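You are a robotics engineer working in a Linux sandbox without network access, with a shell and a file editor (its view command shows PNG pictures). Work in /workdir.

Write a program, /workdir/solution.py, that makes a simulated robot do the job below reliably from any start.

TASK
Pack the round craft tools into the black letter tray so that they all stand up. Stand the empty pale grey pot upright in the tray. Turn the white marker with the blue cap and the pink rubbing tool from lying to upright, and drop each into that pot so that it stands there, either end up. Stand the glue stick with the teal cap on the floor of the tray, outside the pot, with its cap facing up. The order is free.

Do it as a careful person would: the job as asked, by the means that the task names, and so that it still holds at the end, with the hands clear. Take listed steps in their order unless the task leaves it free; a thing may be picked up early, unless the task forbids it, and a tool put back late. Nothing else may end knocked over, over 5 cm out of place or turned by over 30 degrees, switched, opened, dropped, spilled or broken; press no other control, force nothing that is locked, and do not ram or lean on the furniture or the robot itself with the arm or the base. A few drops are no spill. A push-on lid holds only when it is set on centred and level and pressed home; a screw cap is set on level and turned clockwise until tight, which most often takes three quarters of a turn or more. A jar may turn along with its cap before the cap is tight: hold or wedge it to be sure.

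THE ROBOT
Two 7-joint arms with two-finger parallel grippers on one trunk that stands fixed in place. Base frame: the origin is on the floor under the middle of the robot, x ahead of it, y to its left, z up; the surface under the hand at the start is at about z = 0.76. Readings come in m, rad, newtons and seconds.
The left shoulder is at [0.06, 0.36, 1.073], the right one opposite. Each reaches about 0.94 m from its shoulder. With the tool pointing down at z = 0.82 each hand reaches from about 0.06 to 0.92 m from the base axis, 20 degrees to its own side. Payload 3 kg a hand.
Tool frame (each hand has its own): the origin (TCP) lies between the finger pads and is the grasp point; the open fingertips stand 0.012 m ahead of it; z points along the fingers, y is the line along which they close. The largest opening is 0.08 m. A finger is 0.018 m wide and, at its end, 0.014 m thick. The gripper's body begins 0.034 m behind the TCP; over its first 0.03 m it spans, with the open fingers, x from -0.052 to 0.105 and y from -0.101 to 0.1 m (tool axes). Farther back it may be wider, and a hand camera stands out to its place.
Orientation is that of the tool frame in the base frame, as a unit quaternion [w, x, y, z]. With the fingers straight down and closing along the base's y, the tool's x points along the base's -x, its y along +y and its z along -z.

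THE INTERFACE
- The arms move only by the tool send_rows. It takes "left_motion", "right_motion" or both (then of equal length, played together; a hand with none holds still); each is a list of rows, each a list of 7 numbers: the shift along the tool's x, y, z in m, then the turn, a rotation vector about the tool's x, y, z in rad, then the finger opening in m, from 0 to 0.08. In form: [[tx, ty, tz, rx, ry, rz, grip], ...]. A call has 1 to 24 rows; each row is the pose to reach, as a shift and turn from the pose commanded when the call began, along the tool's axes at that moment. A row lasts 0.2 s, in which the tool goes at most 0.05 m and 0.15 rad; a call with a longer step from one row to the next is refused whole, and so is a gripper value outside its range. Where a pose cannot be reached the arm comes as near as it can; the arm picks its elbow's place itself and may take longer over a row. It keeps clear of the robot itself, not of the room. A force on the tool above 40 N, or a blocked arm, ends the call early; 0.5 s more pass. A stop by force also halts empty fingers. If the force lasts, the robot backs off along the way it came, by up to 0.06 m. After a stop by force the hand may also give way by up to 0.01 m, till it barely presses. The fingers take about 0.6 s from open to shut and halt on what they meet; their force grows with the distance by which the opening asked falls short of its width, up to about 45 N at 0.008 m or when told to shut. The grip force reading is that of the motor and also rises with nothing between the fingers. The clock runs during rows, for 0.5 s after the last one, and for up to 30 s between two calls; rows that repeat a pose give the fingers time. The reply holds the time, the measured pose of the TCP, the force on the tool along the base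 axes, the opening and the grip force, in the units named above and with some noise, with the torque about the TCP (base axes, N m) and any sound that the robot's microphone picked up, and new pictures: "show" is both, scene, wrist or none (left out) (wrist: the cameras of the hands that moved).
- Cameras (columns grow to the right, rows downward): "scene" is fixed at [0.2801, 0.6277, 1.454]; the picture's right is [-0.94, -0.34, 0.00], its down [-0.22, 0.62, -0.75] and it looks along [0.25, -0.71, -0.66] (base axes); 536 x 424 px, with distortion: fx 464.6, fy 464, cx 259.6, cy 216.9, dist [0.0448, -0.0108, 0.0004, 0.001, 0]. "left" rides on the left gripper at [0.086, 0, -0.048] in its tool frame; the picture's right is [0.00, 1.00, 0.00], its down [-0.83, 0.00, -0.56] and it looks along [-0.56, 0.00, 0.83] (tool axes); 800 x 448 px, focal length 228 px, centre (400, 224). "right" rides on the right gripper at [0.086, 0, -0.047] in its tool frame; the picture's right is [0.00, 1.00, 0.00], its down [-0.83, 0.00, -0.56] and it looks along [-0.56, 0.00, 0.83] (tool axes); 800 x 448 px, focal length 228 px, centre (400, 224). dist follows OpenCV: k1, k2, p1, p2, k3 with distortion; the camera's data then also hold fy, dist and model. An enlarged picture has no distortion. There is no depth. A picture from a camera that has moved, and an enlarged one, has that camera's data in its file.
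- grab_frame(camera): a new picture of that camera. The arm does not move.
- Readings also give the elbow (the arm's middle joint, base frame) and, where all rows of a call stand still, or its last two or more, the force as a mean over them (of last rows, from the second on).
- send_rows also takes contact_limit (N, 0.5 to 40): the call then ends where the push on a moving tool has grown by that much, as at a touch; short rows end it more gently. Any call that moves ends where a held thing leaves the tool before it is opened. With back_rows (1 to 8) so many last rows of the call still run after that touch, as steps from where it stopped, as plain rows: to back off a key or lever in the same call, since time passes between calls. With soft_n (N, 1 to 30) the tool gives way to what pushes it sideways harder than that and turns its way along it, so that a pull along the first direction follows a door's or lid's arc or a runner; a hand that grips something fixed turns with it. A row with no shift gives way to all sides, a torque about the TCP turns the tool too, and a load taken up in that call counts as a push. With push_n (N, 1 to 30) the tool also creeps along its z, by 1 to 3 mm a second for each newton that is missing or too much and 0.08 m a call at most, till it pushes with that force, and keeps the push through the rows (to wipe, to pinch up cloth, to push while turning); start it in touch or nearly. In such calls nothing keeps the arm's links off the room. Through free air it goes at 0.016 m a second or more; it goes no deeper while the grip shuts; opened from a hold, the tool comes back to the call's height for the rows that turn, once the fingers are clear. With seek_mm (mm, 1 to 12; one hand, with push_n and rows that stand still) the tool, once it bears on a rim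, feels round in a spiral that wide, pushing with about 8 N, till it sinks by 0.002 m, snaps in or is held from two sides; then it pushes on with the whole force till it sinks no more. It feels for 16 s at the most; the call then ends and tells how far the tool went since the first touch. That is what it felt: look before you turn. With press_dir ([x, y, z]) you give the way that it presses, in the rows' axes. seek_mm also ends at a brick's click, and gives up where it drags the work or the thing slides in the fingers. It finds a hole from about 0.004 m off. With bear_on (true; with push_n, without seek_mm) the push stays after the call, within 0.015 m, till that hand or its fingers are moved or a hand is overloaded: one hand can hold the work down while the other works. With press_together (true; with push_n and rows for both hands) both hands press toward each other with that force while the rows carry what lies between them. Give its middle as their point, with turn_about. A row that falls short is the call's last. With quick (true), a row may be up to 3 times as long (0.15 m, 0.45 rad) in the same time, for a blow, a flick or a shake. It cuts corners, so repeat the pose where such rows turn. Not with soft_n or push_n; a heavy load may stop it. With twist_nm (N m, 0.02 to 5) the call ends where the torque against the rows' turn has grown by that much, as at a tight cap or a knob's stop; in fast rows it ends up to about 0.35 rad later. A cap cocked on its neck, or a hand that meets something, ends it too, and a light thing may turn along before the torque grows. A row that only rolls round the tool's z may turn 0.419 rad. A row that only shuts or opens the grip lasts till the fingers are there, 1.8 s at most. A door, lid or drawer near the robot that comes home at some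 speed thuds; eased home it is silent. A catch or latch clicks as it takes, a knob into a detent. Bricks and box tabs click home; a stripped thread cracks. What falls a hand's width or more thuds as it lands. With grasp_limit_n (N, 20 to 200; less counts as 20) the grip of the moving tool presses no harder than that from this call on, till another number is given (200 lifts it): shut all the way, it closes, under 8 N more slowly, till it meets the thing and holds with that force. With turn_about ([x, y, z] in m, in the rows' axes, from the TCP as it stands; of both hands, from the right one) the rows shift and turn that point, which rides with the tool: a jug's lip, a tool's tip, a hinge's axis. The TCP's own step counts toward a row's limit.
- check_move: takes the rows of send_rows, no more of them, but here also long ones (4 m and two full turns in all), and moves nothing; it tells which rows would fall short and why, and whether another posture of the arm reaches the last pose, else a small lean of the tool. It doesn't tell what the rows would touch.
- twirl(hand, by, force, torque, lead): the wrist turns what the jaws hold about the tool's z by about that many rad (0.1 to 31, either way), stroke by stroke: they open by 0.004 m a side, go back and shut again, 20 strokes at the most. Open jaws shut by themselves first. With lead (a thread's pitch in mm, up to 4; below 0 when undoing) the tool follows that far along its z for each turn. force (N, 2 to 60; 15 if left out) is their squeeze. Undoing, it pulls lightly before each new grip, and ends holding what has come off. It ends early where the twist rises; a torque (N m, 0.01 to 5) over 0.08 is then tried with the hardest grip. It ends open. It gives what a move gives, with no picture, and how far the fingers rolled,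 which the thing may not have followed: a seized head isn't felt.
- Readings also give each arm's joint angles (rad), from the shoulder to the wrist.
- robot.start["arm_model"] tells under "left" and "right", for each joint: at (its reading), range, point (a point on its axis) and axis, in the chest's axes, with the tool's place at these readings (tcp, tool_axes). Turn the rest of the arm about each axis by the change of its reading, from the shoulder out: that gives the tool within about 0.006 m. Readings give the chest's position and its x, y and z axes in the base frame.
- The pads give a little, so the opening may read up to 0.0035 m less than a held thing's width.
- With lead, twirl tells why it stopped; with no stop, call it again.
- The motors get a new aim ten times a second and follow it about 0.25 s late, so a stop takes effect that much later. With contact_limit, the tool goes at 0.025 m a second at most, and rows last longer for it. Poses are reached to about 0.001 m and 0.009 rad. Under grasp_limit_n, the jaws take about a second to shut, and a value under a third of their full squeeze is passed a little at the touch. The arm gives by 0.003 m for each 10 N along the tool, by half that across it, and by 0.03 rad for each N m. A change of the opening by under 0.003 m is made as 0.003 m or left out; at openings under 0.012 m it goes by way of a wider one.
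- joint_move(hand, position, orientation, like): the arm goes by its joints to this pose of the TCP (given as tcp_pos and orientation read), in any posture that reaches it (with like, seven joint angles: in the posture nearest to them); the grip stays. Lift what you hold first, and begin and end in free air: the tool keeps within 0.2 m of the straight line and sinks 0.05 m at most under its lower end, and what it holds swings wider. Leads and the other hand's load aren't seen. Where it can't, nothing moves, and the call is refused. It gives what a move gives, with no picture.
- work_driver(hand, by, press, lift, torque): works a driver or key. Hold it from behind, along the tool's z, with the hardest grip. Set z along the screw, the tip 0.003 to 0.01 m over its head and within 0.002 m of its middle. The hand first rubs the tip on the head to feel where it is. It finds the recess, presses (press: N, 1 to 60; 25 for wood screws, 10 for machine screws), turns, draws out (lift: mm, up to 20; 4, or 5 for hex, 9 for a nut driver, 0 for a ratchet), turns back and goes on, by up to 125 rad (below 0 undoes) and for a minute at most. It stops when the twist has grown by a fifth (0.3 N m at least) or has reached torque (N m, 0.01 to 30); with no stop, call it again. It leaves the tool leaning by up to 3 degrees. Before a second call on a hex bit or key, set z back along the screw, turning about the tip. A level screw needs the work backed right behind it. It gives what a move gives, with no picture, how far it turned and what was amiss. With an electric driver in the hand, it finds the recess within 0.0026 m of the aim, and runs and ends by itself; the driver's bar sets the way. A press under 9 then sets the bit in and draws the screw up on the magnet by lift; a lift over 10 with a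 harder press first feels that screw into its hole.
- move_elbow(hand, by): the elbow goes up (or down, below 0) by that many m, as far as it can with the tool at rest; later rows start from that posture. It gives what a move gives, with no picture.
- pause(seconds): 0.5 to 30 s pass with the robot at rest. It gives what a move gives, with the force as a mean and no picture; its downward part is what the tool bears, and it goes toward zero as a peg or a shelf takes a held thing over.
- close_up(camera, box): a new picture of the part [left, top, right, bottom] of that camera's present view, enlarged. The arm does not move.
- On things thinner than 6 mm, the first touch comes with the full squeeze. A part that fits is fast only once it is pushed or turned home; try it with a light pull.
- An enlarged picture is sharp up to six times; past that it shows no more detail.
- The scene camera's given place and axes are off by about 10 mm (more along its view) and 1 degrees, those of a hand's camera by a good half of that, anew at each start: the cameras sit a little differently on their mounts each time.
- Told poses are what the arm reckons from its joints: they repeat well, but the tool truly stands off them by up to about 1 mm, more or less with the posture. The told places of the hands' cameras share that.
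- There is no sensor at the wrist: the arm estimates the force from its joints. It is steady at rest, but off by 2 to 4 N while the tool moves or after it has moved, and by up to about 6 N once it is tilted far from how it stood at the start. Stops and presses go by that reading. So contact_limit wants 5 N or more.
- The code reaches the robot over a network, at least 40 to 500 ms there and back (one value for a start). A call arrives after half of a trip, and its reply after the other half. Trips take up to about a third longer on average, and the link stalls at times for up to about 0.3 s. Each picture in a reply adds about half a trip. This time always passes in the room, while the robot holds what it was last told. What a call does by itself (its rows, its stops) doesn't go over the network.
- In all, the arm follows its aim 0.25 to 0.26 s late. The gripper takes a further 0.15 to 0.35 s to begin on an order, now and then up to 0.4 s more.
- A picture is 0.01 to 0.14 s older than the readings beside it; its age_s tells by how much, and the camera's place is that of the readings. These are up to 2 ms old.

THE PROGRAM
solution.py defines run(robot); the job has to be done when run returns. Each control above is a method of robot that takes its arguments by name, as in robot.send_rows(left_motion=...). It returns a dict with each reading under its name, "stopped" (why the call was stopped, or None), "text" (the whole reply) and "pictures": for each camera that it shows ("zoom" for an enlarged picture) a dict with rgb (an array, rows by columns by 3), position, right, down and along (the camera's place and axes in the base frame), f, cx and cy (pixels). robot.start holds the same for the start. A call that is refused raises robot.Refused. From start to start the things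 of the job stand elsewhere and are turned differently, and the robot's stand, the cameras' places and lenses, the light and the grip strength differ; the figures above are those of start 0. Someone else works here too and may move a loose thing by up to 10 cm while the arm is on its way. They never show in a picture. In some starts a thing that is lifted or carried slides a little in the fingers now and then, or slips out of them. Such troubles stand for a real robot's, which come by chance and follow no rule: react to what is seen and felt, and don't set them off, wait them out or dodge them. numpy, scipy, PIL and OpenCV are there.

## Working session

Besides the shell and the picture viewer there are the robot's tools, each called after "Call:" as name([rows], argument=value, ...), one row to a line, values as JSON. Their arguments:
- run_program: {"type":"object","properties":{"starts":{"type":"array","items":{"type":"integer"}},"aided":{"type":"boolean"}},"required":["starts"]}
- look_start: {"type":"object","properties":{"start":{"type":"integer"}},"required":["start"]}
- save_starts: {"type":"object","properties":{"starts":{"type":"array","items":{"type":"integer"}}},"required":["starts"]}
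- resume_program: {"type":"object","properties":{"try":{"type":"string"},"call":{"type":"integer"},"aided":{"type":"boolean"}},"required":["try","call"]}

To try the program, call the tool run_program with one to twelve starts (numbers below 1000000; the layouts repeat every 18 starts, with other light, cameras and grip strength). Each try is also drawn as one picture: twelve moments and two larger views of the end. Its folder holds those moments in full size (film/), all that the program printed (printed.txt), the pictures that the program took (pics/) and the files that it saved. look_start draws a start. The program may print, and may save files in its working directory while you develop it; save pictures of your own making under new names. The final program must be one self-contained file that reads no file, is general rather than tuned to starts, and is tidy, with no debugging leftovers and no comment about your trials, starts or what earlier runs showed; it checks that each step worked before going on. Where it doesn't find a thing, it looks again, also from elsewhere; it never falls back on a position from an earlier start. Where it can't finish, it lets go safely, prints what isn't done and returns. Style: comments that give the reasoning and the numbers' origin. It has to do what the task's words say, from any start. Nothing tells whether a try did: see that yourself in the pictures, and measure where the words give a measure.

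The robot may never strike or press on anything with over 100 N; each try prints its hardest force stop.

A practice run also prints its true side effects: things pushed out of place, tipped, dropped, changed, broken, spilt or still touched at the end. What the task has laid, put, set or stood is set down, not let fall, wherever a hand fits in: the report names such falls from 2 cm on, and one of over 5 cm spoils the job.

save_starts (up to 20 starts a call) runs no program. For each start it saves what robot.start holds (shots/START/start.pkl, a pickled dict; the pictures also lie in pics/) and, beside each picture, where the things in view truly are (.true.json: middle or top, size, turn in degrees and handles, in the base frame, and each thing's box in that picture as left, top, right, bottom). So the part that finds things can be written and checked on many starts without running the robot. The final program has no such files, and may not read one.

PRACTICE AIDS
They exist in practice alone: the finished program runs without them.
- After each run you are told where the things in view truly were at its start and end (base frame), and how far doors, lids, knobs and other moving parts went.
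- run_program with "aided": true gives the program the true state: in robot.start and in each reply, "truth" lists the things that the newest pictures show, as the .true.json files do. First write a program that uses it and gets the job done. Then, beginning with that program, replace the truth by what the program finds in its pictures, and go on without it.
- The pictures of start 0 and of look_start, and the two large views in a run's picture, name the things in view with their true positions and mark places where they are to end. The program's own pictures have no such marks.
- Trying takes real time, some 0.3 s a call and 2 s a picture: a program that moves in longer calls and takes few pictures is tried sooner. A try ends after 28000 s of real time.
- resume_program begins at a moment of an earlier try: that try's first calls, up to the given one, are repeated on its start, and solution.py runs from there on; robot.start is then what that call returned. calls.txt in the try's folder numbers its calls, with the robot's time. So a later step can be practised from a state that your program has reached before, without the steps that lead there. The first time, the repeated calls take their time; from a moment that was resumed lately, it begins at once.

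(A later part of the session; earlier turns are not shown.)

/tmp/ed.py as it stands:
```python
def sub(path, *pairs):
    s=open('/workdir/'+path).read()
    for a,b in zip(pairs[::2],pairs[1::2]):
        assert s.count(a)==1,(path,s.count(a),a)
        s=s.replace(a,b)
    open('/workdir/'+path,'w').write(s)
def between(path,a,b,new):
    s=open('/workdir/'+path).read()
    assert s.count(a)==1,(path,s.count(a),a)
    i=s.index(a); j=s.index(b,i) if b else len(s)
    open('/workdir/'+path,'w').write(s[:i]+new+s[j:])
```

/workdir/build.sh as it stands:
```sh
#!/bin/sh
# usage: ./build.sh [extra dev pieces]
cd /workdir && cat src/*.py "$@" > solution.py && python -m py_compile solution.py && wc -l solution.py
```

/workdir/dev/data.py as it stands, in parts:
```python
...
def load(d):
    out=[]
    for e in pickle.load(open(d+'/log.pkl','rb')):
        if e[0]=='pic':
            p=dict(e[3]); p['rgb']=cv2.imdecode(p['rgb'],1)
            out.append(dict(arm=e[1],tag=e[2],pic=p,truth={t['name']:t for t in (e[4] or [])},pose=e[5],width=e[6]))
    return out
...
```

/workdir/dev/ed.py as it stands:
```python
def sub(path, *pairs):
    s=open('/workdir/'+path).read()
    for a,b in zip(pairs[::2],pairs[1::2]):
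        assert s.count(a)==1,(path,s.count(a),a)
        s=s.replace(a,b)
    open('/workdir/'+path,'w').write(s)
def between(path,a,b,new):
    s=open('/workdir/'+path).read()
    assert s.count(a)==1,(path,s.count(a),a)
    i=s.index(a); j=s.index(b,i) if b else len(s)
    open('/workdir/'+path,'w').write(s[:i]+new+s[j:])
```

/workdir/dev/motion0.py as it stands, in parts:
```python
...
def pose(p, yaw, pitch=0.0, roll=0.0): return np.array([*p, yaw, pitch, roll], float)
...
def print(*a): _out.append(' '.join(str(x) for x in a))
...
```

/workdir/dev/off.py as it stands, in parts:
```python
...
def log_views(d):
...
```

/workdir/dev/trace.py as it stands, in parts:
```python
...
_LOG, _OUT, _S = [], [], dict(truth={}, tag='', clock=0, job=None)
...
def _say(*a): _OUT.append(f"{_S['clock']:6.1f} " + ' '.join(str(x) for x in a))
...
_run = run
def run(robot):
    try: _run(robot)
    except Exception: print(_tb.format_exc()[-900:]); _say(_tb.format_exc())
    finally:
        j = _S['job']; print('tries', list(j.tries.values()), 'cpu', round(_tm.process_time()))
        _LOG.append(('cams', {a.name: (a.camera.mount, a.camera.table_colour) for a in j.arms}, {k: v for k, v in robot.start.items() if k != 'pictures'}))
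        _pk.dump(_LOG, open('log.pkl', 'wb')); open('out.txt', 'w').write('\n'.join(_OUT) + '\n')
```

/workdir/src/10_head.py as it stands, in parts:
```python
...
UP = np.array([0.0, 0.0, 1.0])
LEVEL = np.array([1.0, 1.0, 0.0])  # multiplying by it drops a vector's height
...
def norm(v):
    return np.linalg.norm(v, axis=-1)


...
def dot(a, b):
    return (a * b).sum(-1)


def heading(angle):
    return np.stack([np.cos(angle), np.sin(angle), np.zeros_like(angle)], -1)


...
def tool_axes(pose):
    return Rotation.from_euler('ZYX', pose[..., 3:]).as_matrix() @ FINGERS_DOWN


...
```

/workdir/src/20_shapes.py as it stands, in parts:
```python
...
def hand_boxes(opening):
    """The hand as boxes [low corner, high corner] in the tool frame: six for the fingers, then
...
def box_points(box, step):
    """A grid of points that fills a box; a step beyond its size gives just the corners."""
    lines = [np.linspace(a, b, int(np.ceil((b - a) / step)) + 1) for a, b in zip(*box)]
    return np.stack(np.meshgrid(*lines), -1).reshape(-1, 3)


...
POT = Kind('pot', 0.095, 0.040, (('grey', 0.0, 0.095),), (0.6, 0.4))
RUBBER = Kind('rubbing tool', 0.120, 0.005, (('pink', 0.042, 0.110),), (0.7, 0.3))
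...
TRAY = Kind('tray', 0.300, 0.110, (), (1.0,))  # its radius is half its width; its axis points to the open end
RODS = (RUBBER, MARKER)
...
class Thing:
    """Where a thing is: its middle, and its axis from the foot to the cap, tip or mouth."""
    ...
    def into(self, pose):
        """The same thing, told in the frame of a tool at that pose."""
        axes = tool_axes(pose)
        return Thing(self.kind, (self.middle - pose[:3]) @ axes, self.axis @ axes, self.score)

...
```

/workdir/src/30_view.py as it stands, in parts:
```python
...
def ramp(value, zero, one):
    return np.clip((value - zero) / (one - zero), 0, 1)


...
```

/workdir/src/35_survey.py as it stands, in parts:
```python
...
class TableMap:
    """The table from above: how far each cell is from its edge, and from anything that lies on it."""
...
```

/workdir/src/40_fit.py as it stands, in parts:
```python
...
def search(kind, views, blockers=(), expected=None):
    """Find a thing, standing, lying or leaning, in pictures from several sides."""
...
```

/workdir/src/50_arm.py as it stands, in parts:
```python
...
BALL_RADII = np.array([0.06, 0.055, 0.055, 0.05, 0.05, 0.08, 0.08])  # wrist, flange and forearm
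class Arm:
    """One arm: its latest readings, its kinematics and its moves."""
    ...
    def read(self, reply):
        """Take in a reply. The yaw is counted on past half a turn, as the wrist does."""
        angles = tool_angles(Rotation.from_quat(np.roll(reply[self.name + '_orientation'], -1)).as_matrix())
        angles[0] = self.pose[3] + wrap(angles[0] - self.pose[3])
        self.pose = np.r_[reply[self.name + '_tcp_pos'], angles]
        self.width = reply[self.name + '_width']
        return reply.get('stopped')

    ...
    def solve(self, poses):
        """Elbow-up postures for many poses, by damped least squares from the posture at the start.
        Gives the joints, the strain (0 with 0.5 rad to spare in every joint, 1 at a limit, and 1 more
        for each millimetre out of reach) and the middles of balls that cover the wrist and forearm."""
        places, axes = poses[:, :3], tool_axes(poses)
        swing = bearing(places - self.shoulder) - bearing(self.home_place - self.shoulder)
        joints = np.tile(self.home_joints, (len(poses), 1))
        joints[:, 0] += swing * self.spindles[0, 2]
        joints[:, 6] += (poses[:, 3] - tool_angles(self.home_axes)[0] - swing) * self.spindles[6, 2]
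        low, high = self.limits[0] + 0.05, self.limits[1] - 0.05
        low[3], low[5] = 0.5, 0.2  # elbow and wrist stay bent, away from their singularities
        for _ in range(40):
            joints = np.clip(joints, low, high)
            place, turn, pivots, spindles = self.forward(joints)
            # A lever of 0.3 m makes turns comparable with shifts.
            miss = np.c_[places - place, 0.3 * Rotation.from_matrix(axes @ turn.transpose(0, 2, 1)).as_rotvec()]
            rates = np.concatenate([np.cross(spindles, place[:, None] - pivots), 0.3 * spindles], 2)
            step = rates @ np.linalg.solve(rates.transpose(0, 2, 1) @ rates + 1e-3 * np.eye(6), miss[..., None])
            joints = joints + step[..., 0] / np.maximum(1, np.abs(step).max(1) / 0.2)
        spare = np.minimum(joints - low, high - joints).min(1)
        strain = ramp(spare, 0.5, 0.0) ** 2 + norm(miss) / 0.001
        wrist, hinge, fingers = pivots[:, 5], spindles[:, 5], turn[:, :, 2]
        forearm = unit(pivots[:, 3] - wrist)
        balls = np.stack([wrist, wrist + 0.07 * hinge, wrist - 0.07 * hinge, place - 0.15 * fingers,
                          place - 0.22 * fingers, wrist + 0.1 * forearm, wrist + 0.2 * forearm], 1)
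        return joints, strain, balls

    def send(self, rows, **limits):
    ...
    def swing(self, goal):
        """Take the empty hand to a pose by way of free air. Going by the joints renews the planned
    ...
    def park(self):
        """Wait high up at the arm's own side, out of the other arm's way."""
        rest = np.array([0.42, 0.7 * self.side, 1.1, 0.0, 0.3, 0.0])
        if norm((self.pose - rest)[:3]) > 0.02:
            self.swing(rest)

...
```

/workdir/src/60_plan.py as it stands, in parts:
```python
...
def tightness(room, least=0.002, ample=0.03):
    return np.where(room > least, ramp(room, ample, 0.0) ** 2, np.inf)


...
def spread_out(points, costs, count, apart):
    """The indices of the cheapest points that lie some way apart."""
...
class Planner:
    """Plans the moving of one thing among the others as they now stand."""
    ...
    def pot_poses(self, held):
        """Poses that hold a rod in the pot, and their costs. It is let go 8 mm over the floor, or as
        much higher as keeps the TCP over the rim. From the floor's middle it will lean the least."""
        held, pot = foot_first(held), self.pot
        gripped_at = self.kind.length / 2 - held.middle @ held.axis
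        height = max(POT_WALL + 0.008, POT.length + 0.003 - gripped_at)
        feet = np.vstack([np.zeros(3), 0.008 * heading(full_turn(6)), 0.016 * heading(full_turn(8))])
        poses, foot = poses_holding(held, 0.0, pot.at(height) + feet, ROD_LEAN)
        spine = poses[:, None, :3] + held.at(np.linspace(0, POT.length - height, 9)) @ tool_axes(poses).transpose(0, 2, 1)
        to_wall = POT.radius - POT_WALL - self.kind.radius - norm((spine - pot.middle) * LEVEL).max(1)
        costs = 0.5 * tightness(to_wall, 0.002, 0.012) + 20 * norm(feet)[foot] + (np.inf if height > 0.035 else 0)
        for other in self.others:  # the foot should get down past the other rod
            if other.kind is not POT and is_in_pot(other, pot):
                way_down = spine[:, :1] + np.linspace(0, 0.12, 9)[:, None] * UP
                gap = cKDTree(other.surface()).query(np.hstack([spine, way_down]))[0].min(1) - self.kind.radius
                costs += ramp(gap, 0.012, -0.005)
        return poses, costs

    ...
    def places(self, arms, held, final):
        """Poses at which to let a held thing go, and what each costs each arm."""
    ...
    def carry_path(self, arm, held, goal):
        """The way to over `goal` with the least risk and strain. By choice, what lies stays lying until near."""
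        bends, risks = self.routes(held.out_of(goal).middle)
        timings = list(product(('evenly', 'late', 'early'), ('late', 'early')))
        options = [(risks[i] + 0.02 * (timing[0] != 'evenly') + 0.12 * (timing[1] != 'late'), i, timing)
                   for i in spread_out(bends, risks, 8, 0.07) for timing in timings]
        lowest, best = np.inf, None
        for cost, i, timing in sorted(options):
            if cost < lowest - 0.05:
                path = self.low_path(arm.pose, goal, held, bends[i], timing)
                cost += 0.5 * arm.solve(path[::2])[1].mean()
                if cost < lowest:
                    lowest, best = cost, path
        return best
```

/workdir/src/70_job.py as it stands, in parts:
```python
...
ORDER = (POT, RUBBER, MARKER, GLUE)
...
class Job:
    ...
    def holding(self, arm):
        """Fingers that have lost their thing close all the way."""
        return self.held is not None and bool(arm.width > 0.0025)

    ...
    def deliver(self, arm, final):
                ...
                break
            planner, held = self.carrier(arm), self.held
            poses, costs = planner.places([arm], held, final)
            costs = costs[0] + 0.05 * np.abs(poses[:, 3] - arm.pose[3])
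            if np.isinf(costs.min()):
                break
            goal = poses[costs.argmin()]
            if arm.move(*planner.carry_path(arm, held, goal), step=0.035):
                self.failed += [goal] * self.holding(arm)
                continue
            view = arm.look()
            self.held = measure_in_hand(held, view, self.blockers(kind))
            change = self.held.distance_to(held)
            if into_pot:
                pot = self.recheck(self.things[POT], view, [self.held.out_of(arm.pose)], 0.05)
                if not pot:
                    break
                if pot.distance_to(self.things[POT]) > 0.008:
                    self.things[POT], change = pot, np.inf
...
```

```bash
cd /workdir && python dev/brief.py runs/008*; ls runs/008_start40 runs/008_start40/film
```

```text
== runs/008_start34
 42.0 CHOOSE pot ('left', ([.629, .18 , .842, -. , . , .]), .029, .0)
 114.3 CHOOSE rubbing tool ('left', ([.8 , .118, .783, -2.45 , .545, -.]), .034, .05)
 176.4 CHOOSE marker ('left', ([.556, .363, .774, -.98 , .64 , .]), .042, .05)
 212.8 #32 inhand d [. . .] .0 mar [.517 -.232 .946] tilt 10 yaw -119 sc .29 ERR [1 0 0] tilt 79 z [.877, 1.014]
 241.4 #36 search rub [.484 -.254 .824] tilt 6 yaw 25 sc .44 ERR [-16 -6 -3] tilt 78 z [.766, .888] seen 3
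 241.4 CHOOSE glue stick ('right', ([.545, .063, .842, -.524, . , .]), .048, .0)
 269.6 SLIP
 285.9 CHOOSE glue stick ('right', ([.672, -.102, .842, -.524, . , .]), .048, .0)
== runs/008_start35
 41.4 CHOOSE pot ('left', ([.432, -.062, .841, -. , . , .]), .029, .0)
 112.2 CHOOSE rubbing tool ('left', ([.699, .068, .782, -2.443, .572, -.]), .034, .05)
 169.9 CHOOSE marker ('right', ([.36 , .235, .774, 2.079, .642, -.]), .042, .05)
 181.2 STOP fell short short by [-.001 .001 .086 -. .003 .001] {} [1.2, -1.7, -.4] [.654, 1.087, 1.133, 1.131, -1.234, 2.005, -.494]
 181.2 PICK FAILED
 198.7 CHOOSE marker ('right', ([.361, .235, .773, -4.207, .646, .]), .042, .05)
 210.9 STOP fell short short by [.024 -.391 .043 1.759 -.142 .002] {} [.2, .1, -2.6] [-.604, -1.466, 1.065, 2.838, 1.494, 1.36, 2.072]
 210.9 PICK FAILED
 230.7 CHOOSE marker ('right', ([.361, .235, .774, 2.08 , .658, .]), .042, .05)
 245.3 STOP fell short short by [. . .086 -.001 .002 -.003] {} [2.5, -.2, .1] [.616, 1.243, 1.372, 1.11, -1.475, 2.15, -.475]
 245.3 PICK FAILED
 262.4 CHOOSE marker ('right', ([.361, .235, .773, -4.206, .655, .]), .042, .05)
 278.1 STOP fell short short by [. . .027 -.001 -.001 -.005] {} [2.3, .5, .0] [.59, 1.337, 1.374, 1.155, -1.536, 2.096, -.428]
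 278.1 PICK FAILED
 296.0 CHOOSE glue stick ('left', ([.511, .119, .841, -.524, . , .]), .048, .0)
 358.1 CHOOSE marker ('left', ([.404, .155, .774, -1.064, .652, -.]), .042, .05)
 422.4 #61 search rub [.396 -.222 .824] tilt 9 yaw -108 sc .49 ERR [-9 -2 -1] tilt 72 z [.766, .884] seen 4
== runs/008_start39
 39.5 CHOOSE pot ('left', ([.465, .005, .841, -. , . , .]), .029, .0)
 112.5 CHOOSE rubbing tool ('left', ([.75 , .069, .781, -2.449, .688, -.]), .034, .2)
 175.9 CHOOSE marker ('left', ([.46 , .4 , .775, .85 , .628, .]), .042, .05)
 244.7 CHOOSE glue stick ('right', ([.381, .12 , .843, -. , . , .]), .048, .0)
 313.6 #49 search rub [.402 -.327 .819] tilt 178 yaw 154 sc .47 ERR [-17 -12 -8] tilt 93 z [.766, .887] seen 2
== runs/008_start40
 33.7 CHOOSE pot ('right', ([.561, .135, .842, .698, . , .]), .029, .0)
 96.6 CHOOSE rubbing tool ('left', ([.8 , .02 , .782, -2.446, .558, -.]), .034, .05)
 126.8 STOP fell short short by [.067 .137 -.097 -1.955 1.172 .003] {'step': .035} [-.6, -.5, 1.4] [.915, 1.367, .026, .429, -.433, 1.475, -1.227]
 163.7 CHOOSE marker ('left', ([.605, .242, .774, -.838, .647, -.]), .042, .05)
 191.2 SLIP
 203.9 CHOOSE marker ('left', ([.585, .159, .774, -1.382, .66 , .]), .042, .05)
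 230.1 SLIP
 246.1 CHOOSE glue stick ('right', ([.498, -.045, .843, 1.571, -.925, .]), .048, .05)
 269.7 #47 inhand d [2. . -3.] .12 glu [.498 -.045 .84] tilt 7 yaw 90 sc .24 ERR [0 0 1] tilt 0 z [.79, .887]
 277.3 #48 inhand d [3. -. 2.] .0 glu [.541 -.465 .854] tilt 0 yaw -171 sc .23 ERR [0 0 -2] tilt 7 z [.806, .905]
 298.3 CHOOSE marker ('right', ([.606, -.08 , .774, 1.555, .646, .]), .042, .05)
 350.6 #61 search mar [.513 -.34 .832] tilt 2 yaw -37 sc .52 ERR [-2 3 -6] tilt 90 z [.77, .906] seen 4
 364.1 #65 search mar [.513 -.34 .832] tilt 1 yaw -51 sc .53 ERR [-2 3 -6] tilt 90 z [.77, .906] seen 4
== runs/008_start41
 37.5 CHOOSE pot ('left', ([.589, -.004, .841, -. , . , .]), .029, .0)
 108.3 CHOOSE rubbing tool ('left', ([.75 , .068, .782, -2.447, .549, .]), .034, .05)
 168.3 CHOOSE marker ('left', ([.411, .08 , .773, 1.173, .652, .]), .042, .05)
 235.9 CHOOSE glue stick ('left', ([.505, .016, .842, -. , . , .]), .048, .0)
== runs/008_start44
 33.0 CHOOSE pot ('left', ([.569, .18 , .842, -. , . , .]), .029, .0)
 100.4 CHOOSE rubbing tool ('left', ([.75 , .069, .782, -2.457, .577, .]), .034, .05)
 160.9 CHOOSE marker ('left', ([.534, .337, .775, 1.137, .635, .]), .042, .05)
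 220.3 #36 search rub [.555 -.313 .821] tilt 23 yaw -24 sc .33 ERR [1 -1 -6] tilt 94 z [.766, .888] seen 3
 220.3 #36 potsearch rub [.557 -.312 .823] tilt 23 yaw -36 sc .33 ERR [3 0 -4] tilt 94 z [.766, .888] seen 3
 220.3 #36 search mar [.547 -.32 .834] tilt 165 yaw -176 sc .40 ERR [1 -2 -1] tilt 76 z [.767, .903] seen 4
 220.3 CHOOSE glue stick ('left', ([.412, -.142, .843, -. , . , .]), .048, .0)
 285.3 #49 search rub [.558 -.314 .822] tilt 162 yaw 154 sc .40 ERR [4 -2 -5] tilt 94 z [.766, .888] seen 4
 285.3 #49 search mar [.914 -.392 .817] tilt 58 yaw 168 sc .42 ERR [368 -74 -18] tilt 76 z [.767, .903] seen 1
 285.3 #49 potsearch mar [.547 -.32 .837] tilt 14 yaw 2 sc .40 ERR [1 -2 2] tilt 76 z [.767, .903] seen 4
runs/008_start40:
calls.txt
film
film.png
log.pkl
out.txt
pics
printed.txt
solution.py

runs/008_start40/film:
00_0s.png
01_19s.png
02_53s.png
03_81s.png
04_100s.png
05_121s.png
06_152s.png
07_180s.png
08_216s.png
09_274s.png
10_325s.png
11_372s.png
```

View /workdir/runs/008_start40/film.png

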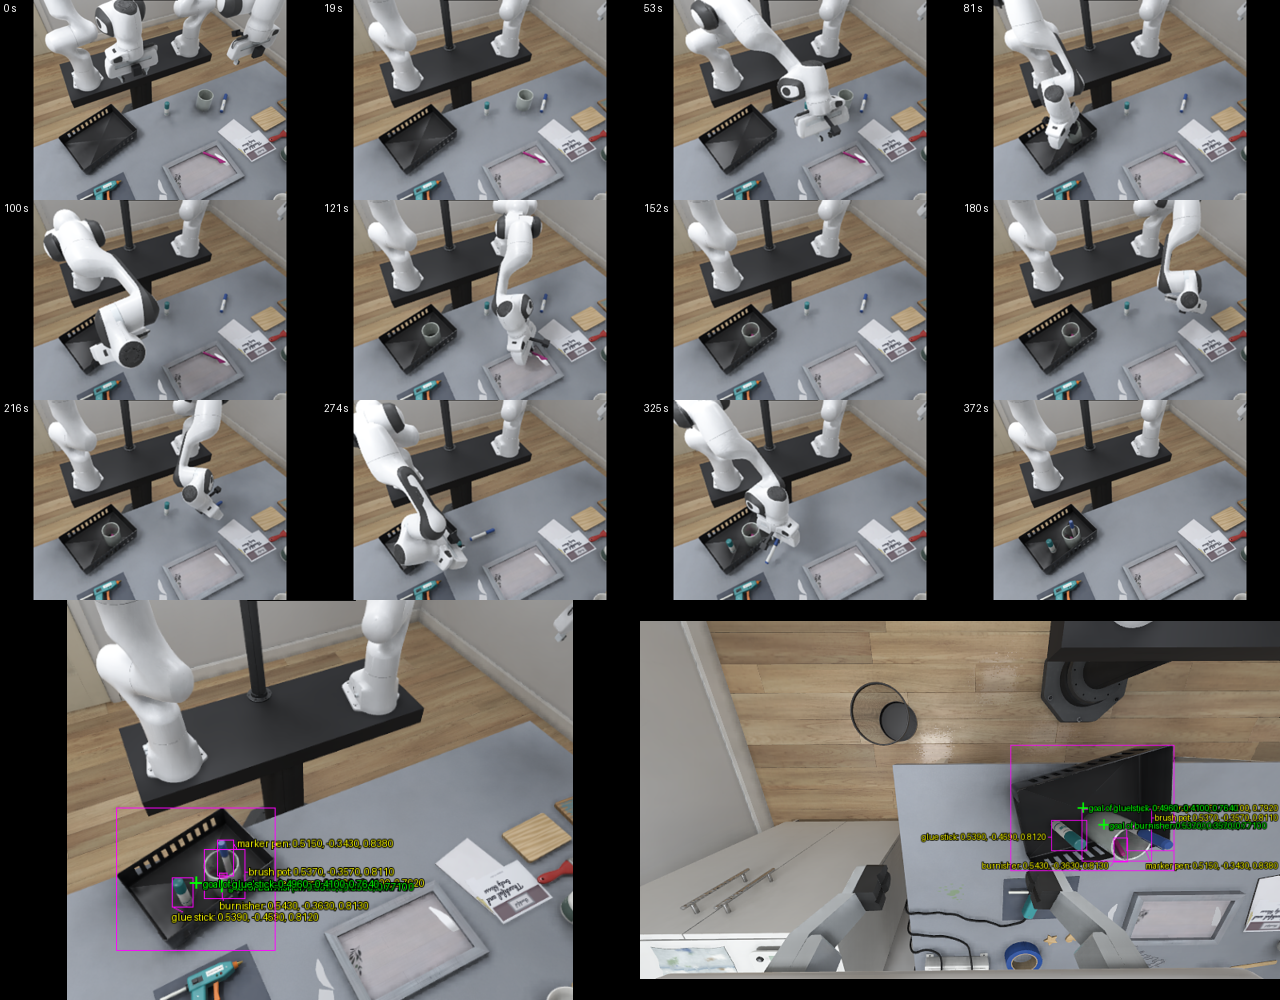

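```bash
cd /workdir && sed -n '/CHOOSE rubbing/,/CHOOSE marker/p' runs/008_start40/out.txt | cut -c1-190 | head -30; grep -h 'rub \[' runs/008_start40/out.txt | tail -3 | cut -c1-170; echo; sed -n '/169.9 CHOOSE/,/230.7/p' runs/008_start35/out.txt | cut -c1-200 | grep -v search; grep -n 'joint_move' runs/008_start35/calls.txt | sed -n 20,26p | cut -c1-300
```

```text
  96.6 CHOOSE rubbing tool 0.6 s ('left', array([ 0.8  ,  0.02 ,  0.782, -2.446,  0.558, -0.   ]), 0.034, 0.05)
 109.8   #19 track rub [0.816 0.033 0.772] tilt 85 yaw -141 sc 0.63 ERR [-3  5  0] tilt 3 z [0.764, 0.78] was 0.82/1.00
 113.7   #20 track rub [0.816 0.033 0.772] tilt 85 yaw -141 sc 0.61 ERR [-3  5  0] tilt 3 z [0.764, 0.78] was 0.90/1.00
 116.2   #21 track rub [0.817 0.033 0.772] tilt 85 yaw -140 sc 0.59 ERR [-2  5  0] tilt 3 z [0.764, 0.78] was 0.87/1.00
 119.5   grip 0.0099 None
 120.9   #22 inhand d [-2.  0. -1.] 0.0 rub [0.815 0.033 0.802] tilt 85 yaw -140 sc 0.49 ERR [-3  4  0] tilt 3 z [0.793, 0.811]
 120.9   carry 44 top 0.961 goal [ 0.529 -0.354  0.862 -0.262 -0.75   0.   ]
 126.8   STOP fell short short by [ 0.067  0.137 -0.097 -1.955  1.172  0.003] {'step': 0.035} [-0.6, -0.5, 1.4] [0.915, 1.367, 0.026, 0.429, -0.433, 1.475, -1.227]
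 126.8   carry 33 top 0.961 goal [ 0.513 -0.353  0.862  0.    -0.75   0.   ]
 135.5   #23 inhand d [ 1. -0.  1.] 0.0 rub [ 0.518 -0.352  0.932] tilt 10 yaw -1 sc 0.44 ERR [ 0 -4  0] tilt 78 z [0.872, 0.992]
 135.5   #23 track pot [ 0.525 -0.355  0.812] tilt 0 yaw 0 sc 0.46 ERR [ 1 -1  1] tilt 0 z [0.764, 0.859] was 0.40/0.75
 142.9   lower True -0.2
 163.7   #27 search pot [ 0.524 -0.353  0.812] tilt 0 yaw 0 sc 0.70 ERR [0 1 1] tilt 0 z [0.764, 0.859] seen 3
 163.7   #27 search rub [ 0.523 -0.352  0.813] tilt 40 yaw -4 sc 0.70 ERR [-6 -2 -1] tilt 62 z [0.76, 0.868] seen 4
 163.7   done: ['pot', 'rub']
 163.7 CHOOSE marker 1.2 s ('left', array([ 0.605,  0.242,  0.774, -0.838,  0.647, -0.   ]), 0.042, 0.05)
 163.7   #27 search rub [ 0.523 -0.352  0.813] tilt 40 yaw -4 sc 0.70 ERR [-6 -2 -1] tilt 62 z [0.76, 0.868] seen 4
 350.6   #61 search rub [ 0.541 -0.362  0.816] tilt 30 yaw 2 sc 0.61 ERR [-2  1  3] tilt 83 z [0.759, 0.868] seen 4
 364.1   #65 search rub [ 0.54  -0.362  0.815] tilt 30 yaw -0 sc 0.63 ERR [-3  1  2] tilt 83 z [0.759, 0.868] seen 4

 169.9 CHOOSE marker 0.5 s ('right', array([ 0.36 ,  0.235,  0.774,  2.079,  0.642, -0.   ]), 0.042, 0.05)
 181.2   STOP fell short short by [-0.001  0.001  0.086 -0.     0.003  0.001] {} [1.2, -1.7, -0.4] [0.654, 1.087, 1.133, 1.131, -1.234, 2.005, -0.494]
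 181.2   swing stop fell short [ 0.36   0.235  0.884  2.079  0.642 -0.   ]
 181.2   PICK FAILED
 198.7   done: ['pot', 'rub']
 198.7 CHOOSE marker 0.4 s ('right', array([ 0.361,  0.235,  0.773, -4.207,  0.646,  0.   ]), 0.042, 0.05)
 210.9   STOP fell short short by [ 0.024 -0.391  0.043  1.759 -0.142  0.002] {} [0.2, 0.1, -2.6] [-0.604, -1.466, 1.065, 2.838, 1.494, 1.36, 2.072]
 210.9   swing stop fell short [ 0.361  0.235  0.883 -4.207  0.646  0.   ]
 210.9   PICK FAILED
91:91 189.6 s joint_move
100:100 204.8 s joint_move
104:104 217.5 s joint_move
105:105 221.1 s joint_move
114:114 237.5 s joint_move
118:118 251.5 s joint_move
119:119 255.2 s joint_move
```

```bash
cd /workdir && cat > dev/exp_self.py <<'EOF'


def run(robot):
    import pickle
    arms = [Arm(robot, 'right'), Arm(robot, 'left')]
    g = np.random.default_rng(1); out = []
    for a, b in (arms, arms[::-1]):
        b.park(); a.swing(np.array([.5, 0, 1.0, 0, 0, 0.]))
        n = 0
        while n < 110:
            p = np.array([g.uniform(.28, .5), g.uniform(-.55, .55), g.uniform(.775, .9), g.uniform(-3.3, 3.3), g.choice([-.9, -.75, 0, .55, .65, .8]), 0])
            j, s, balls = a.solve(p[None])
            if s[0] > 1.5: continue
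            n += 1
            ax = tool_axes(a.pose); way = np.linspace(a.pose, p, 5)[1:]
            rows = np.c_[(way[:, :3] - a.pose[:3]) @ ax, Rotation.from_matrix(ax.T @ tool_axes(way)).as_rotvec(), np.full(4, .08)]
            try: t = robot.check_move(**{a.name + '_motion': rows.tolist()})
            except robot.Refused as e: t = {'text': 'REF ' + str(e)}
            out.append((a.name, p, j[0], s[0], balls[0], t))
    pickle.dump(out, open('self.pkl', 'wb'))
EOF
./build.sh dev/exp_self.py
```

```text
1536 solution.py
```

Call:
run_program(starts=[35], aided=true)

```text
start 35: the program ran to its end; ended at 83 s after 224 calls; force stops 0; side effects: none; picture: runs/009_start35/film.png
truly, at the start (base frame, m): brush pot middle [0.432, -0.023, 0.807], turned -91.0 degrees; tray top [0.39, -0.269, 0.764], turned -8.0 degrees; marker pen middle [0.383, 0.197, 0.769], turned 120.0 degrees; burnisher middle [0.719, 0.078, 0.772], turned -140.0 degrees; glue stick middle [0.511, 0.121, 0.808], turned -16.0 degrees; white backing board middle [0.683, 0.268, 0.761], turned -77.0 degrees; spent backing paper middle [0.712, 0.234, 0.763], its own corners [[0.684, 0.248, 0.763], [0.682, 0.222, 0.763], [0.74, 0.225, 0.763], [0.742, 0.241, 0.763]], 100% lying open; printout middle [0.751, 0.304, 0.763], its own corners [[0.691, 0.379, 0.763], [0.694, 0.227, 0.763], [0.81, 0.229, 0.763], [0.807, 0.381, 0.761]], 100% lying open; bare wood plaque middle [0.66, 0.47, 0.766], turned -87.0 degrees; letter tray middle [0.39, -0.269, 0.792], turned -8.0 degrees; lid middle [0.86, 0.4, 0.839], turned -100.0 degrees; olive sprig transfer middle [0.74, 0.113, 0.767], its own corners [[0.74, 0.126, 0.767], [0.704, 0.097, 0.767], [0.773, 0.111, 0.767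], [0.778, 0.13, 0.767]], 100% lying open; paint brush middle [0.765, 0.47, 0.767], turned 88.0 degrees
truly, at the end (base frame, m): brush pot middle [0.432, -0.023, 0.807], turned -91.0 degrees; tray top [0.39, -0.269, 0.764], turned -8.0 degrees; marker pen middle [0.383, 0.197, 0.769], turned 120.0 degrees; burnisher middle [0.719, 0.078, 0.772], turned -140.0 degrees; glue stick middle [0.511, 0.121, 0.808], turned -16.0 degrees; framed sign middle [0.75, 0.0, 0.767], turned -90.0 degrees; olive sprig transfer middle [0.74, 0.113, 0.767], its own corners [[0.74, 0.126, 0.767], [0.704, 0.097, 0.767], [0.773, 0.111, 0.767], [0.778, 0.13, 0.767]], 100% lying open; letter tray middle [0.39, -0.269, 0.792], turned -8.0 degrees; small leaf transfer middle [0.732, -0.194, 0.76], its own corners [[0.696, -0.188, 0.76], [0.719, -0.205, 0.76], [0.746, -0.204, 0.76], [0.768, -0.186, 0.76]], 100% lying open; spent backing paper middle [0.712, 0.234, 0.763], its own corners [[0.684, 0.248, 0.763], [0.682, 0.222, 0.763], [0.74, 0.225, 0.763], [0.742, 0.241, 0.763]], 100% lying open; white backing board middle [0.683, 0.268, 0.761], turned -77.0 degrees; large leaf transfer middle [0.786, -0.215, 0.76], its own corners [[0.769, -0.19, 0.76], [0.754, -0.215, 0.76], [0.801, -0.242, 0.76], [0.821, -0.216, 0.76]], 100% lying open
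```

```bash
cd /workdir && python - <<'EOF'
import pickle,re,collections,numpy as np
np.set_printoptions(precision=2,suppress=True,linewidth=200)
O=pickle.load(open('runs/009_start35/self.pkl','rb'))
print(O[0][5].keys()); print(O[0][5]['text'][:400])
C=collections.Counter(re.sub(r'-?\d+\.?\d*','N',o[5]['text'])[-230:] for o in O)
for t,n in C.most_common(9): print(n,repr(t))
EOF
```

```text
dict_keys(['stopped', 'text', 'every row is in reach', 'truth', 'pictures'])
every row is in reach
209 'every row is in reach'
3 'left hand would fall short: row N (row N: joint N at its end (N is at the shoulder); short by N m and N rad; another posture of the arm reaches the last pose)'
2 'right hand would fall short: row N (row N: the arm would meet the other arm; short by N m and N rad; no clear posture reaches the last pose from here; it does with the tool turned by [N, N, N] rad about the base axes)'
2 'left hand would fall short: row N (row N: joint N, N at its end (N is at the shoulder); short by N m and N rad; another posture of the arm reaches the last pose)'
1 'right hand would fall short: row N (row N: the arm would meet the other arm; short by N m and N rad; no clear posture reaches the last pose from here)'
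1 'right hand would fall short: row N (row N: joint N at its end (N is at the shoulder); short by N m and N rad; another posture of the arm reaches the last pose)'
1 'left hand would fall short: row N, N (row N: joint N at its end (N is at the shoulder); short by N m and N rad; another posture of the arm reaches the last pose)'
1 'left hand would fall short: row N (row N: the arm would meet the other arm; short by N m and N rad; no clear posture reaches the last pose from here; it does with the tool turned by [N, N, N] rad about the base axes)'
```

```bash
cd /workdir && cat > /tmp/t.py <<'EOF'
src=open('dev/rescue_test.py').read().split('KK=')[0]; exec(src)
O=pickle.load(open('runs/009_start35/self.pkl','rb'))
def rooms(name,p):
    a=arms[name=='left']; b=a.solve(p[None])[2][0]
    body=np.vstack([box_points(box,.03) for box in hand_boxes(0.)[6:]]); body=p[:3]+body@tool_axes(p).T
    r=[]
    for c in (a.shoulder*[1,-1,1],a.shoulder):
        r+= [(norm((b-c)*LEVEL)-BALL_RADII).min()]
    i=(norm((b-a.shoulder*[1,-1,1])*LEVEL)-BALL_RADII).argmin()
    return np.array(r),i,b[i]
L=[(*rooms(o[0],o[1]),o[0],o[1],'other arm' in o[5]['text']) for o in O]
L+=[(*rooms('right',p),'RUN',p,True) for p in [np.array([.36,.235,z,2.08,.64,0]) for z in (.97,.91,.775)]]
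for l in sorted(L,key=lambda l:l[0][0])[:16]: print(*l)
print(sorted(l[0][1].round(2) for l in L)[:5])
EOF
python /tmp/t.py
```

```text
[0.04 0.4 ] 1 [0.13 0.29 1.04] right [0.29 0.34 0.87 2.74 0.55 0.  ] True
[0.09 0.4 ] 2 [ 0.18 -0.27  1.02] left [ 0.37 -0.31  0.89 -2.73  0.8   0.  ] True
[0.1  0.44] 1 [0.22 0.34 1.07] right [0.34 0.24 0.9  1.73 0.8  0.  ] True
[0.12 0.39] 1 [0.21 0.28 1.15] RUN [0.36 0.23 0.97 2.08 0.64 0.  ] True
[0.12 0.39] 1 [0.21 0.27 1.09] RUN [0.36 0.23 0.91 2.08 0.64 0.  ] True
[0.12 0.39] 4 [0.23 0.34 1.03] right [ 0.38  0.36  0.87  0.13 -0.75  0.  ] True
[0.13 0.41] 1 [0.22 0.27 0.96] RUN [0.36 0.23 0.78 2.08 0.64 0.  ] True
[0.13 0.42] 1 [0.24 0.31 1.03] right [0.33 0.38 0.82 3.13 0.   0.  ] False
[0.13 0.38] 4 [0.23 0.31 0.99] right [ 0.37  0.36  0.83  0.33 -0.75  0.  ] False
[0.14 0.35] 4 [0.24 0.29 1.02] right [0.35 0.21 0.84 2.56 0.65 0.  ] False
[0.15 0.38] 4 [ 0.25 -0.32  1.03] left [ 0.41 -0.32  0.88 -3.13  0.8   0.  ] False
[0.15 0.43] 1 [0.26 0.31 0.96] right [0.43 0.37 0.82 2.94 0.55 0.  ] False
[0.16 0.35] 2 [ 0.21 -0.21  1.03] left [ 0.31 -0.28  0.83  0.74  0.    0.  ] False
[0.16 0.39] 4 [ 0.26 -0.33  1.03] left [ 0.44 -0.33  0.89  0.   -0.9   0.  ] False
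[0.16 0.36] 2 [ 0.22 -0.22  1.05] left [ 0.35 -0.17  0.86 -1.92  0.65  0.  ] False
[0.16 0.42] 1 [0.26 0.3  1.1 ] right [0.36 0.36 0.89 2.14 0.   0.  ] False
[np.float64(0.04), np.float64(0.05), np.float64(0.05), np.float64(0.06), np.float64(0.06)]
```

```bash
cd /workdir && grep -n "def ramp" -A4 src/*.py && cat > /tmp/e.py <<'EOF'
exec(open('dev/ed.py').read())
p='src/50_arm.py'
sub(p,'''        Gives the joints, the strain (0 with 0.5 rad to spare in every joint, 1 at a limit, and 1 more
        for each millimetre out of reach) and the middles of balls that cover the wrist and forearm."""''',
'''        Gives the joints, the strain (0 with 0.5 rad to spare in every joint, 1 at a limit, 2 or more
        where the arm can't go) and the middles of balls that cover the wrist and forearm."""''')
sub(p,'''        spare = np.minimum(joints - low, high - joints).min(1)
        strain = ramp(spare, 0.5, 0.0) ** 2 + norm(miss) / 0.001
''','')
sub(p,'''        return joints, strain, balls
''','''        spare = np.minimum(joints - low, high - joints).min(1)
        # The robot keeps these balls 0.13 m from the axis of its other arm's base.
        to_other = (norm((balls - self.shoulder * [1, -1, 1]) * LEVEL) - BALL_RADII).min(1)
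        return joints, ramp(spare, 0.5, 0.0) ** 2 + norm(miss) / 0.001 + 4 * ramp(to_other, 0.2, 0.115) ** 2, balls
''')
p='src/60_plan.py'
sub(p,'''        much higher as keeps the TCP over the rim. From the floor's middle it will lean the least."""''',
'''        much higher as keeps the TCP over the rim. From the floor's middle it will lean the least; from
        behind the middle it would fall across the pot and skid down."""''')
sub(p,'''        costs = 0.5 * tightness(to_wall, 0.002, 0.012) + 20 * norm(feet)[foot] + (np.inf if height > 0.035 else 0)
''','''        costs = 0.5 * tightness(to_wall, 0.002, 0.012) + 20 * norm(feet)[foot] + (np.inf if height > 0.035 else 0)
        costs += 3 * ramp(dot(feet[foot], heading(poses[:, 3])), 0.0, -0.016) ** 2
''')
sub(p,'''        timings = list(product(('evenly', 'late', 'early'), ('late', 'early')))
        options = [(risks[i] + 0.02 * (timing[0] != 'evenly') + 0.12 * (timing[1] != 'late'), i, timing)
                   for i in spread_out(bends, risks, 8, 0.07) for timing in timings]
''','''        yawing, pitching = {'evenly': 0, 'late': 0.02, 'early': 0.02}, {'late': 0, 'evenly': 0.1, 'early': 0.12}
        options = [(risks[i] + yawing[timing[0]] + pitching[timing[1]], i, timing)
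                   for i in spread_out(bends, risks, 8, 0.07) for timing in product(yawing, pitching)]
''')
p='src/70_job.py'
sub(p,'''                self.failed += [goal] * self.holding(arm)
                continue
''','''                if self.holding(arm) and norm((goal - arm.pose)[:2]) < 0.06:  # the goal is at fault, not the way
                    self.failed.append(goal)
                continue
''')
EOF
python /tmp/e.py && cat > /tmp/t.py <<'EOF'
src=open('dev/rescue_test.py').read().split('KK=')[0]; exec(src)
d='runs/008_start40'
V=log_views(d); S=[v for v in V if v.tag=='sweep'][:10]
T={k:search(k,S) for k in (TRAY,)+ORDER}; m=TableMap(S,list(T.values()))
T[POT]=Thing(POT,np.array([.524,-.354,.812]),UP)
a=arms[1]; a.pose=V[22].pose; held=Thing(RUBBER,T[RUBBER].middle+.03*UP,T[RUBBER].axis).into(a.pose)
P=Planner(RUBBER,T,m,[]); poses,c=P.places([a],held,True); c=c[0]+.05*abs(poses[:,3]-a.pose[3]); g=poses[c.argmin()]; print(g,c.min(),a.solve(g[None])[1])
t=time.time(); path=P.carry_path(a,held,g); print(time.time()-t)
j,s,_=a.solve(path[::3]); print(np.c_[path[::3],s,j[:,3]])
EOF
python /tmp/t.py
```

```text
src/30_view.py:5:def ramp(value, zero, one):
src/30_view.py-6-    return np.clip((value - zero) / (one - zero), 0, 1)
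src/30_view.py-7-
src/30_view.py-8-
src/30_view.py-9-def sample(image, pixels):
[ 0.53 -0.36  0.86 -0.26 -0.75  0.  ] 0.8711367602153846 [0.05]
0.9106574058532715
[[ 0.8   0.02  0.81 -2.44  0.56  0.    0.    0.99]
 [ 0.77 -0.02  0.83 -2.17  0.4   0.    0.23  0.76]
 [ 0.74 -0.05  0.84 -1.9   0.23  0.    0.47  0.66]
 [ 0.71 -0.09  0.85 -1.62  0.07  0.    0.25  0.75]
 [ 0.69 -0.13  0.86 -1.35 -0.1   0.    0.    1.01]
 [ 0.66 -0.17  0.86 -1.07 -0.26  0.    0.    1.24]
 [ 0.63 -0.21  0.87 -0.8  -0.42  0.    0.27  1.4 ]
 [ 0.6  -0.25  0.93 -0.53 -0.59  0.    0.45  1.45]
 [ 0.57 -0.29  0.95 -0.26 -0.75  0.    0.11  1.35]
 [ 0.54 -0.34  0.96 -0.26 -0.75  0.    0.01  1.18]]
```

```bash
cd /workdir && python - <<'EOF'
exec(open('dev/ed.py').read())
sub('dev/trace.py','''def run(robot):
    try: _run(robot)
''','''class _R:
    def __init__(s, r): s._r = r
    def __getattr__(s, n): return getattr(s._r, n)
    def joint_move(s, **k):
        try: return s._r.joint_move(**k)
        except s._r.Refused as e: _say('  REFUSED', k['hand'], np.array(k['position']), str(e)[:110]); raise
def run(robot):
    try: _run(_R(robot))
''')
sub('dev/trace.py','''j = _S['job']; print('tries', list(j.tries.values()), 'cpu', round(_tm.process_time()))''',
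'''j = _S['job']; print('tries', list(j.tries.values()), 'cpu', round(_tm.process_time()), 'lean', [round(np.degrees(np.arccos(abs(j.things[k].axis[2])))) for k in RODS if k in j.things])''')
EOF
./build.sh dev/trace.py dev/drop.py
```

```text
1614 solution.py
```

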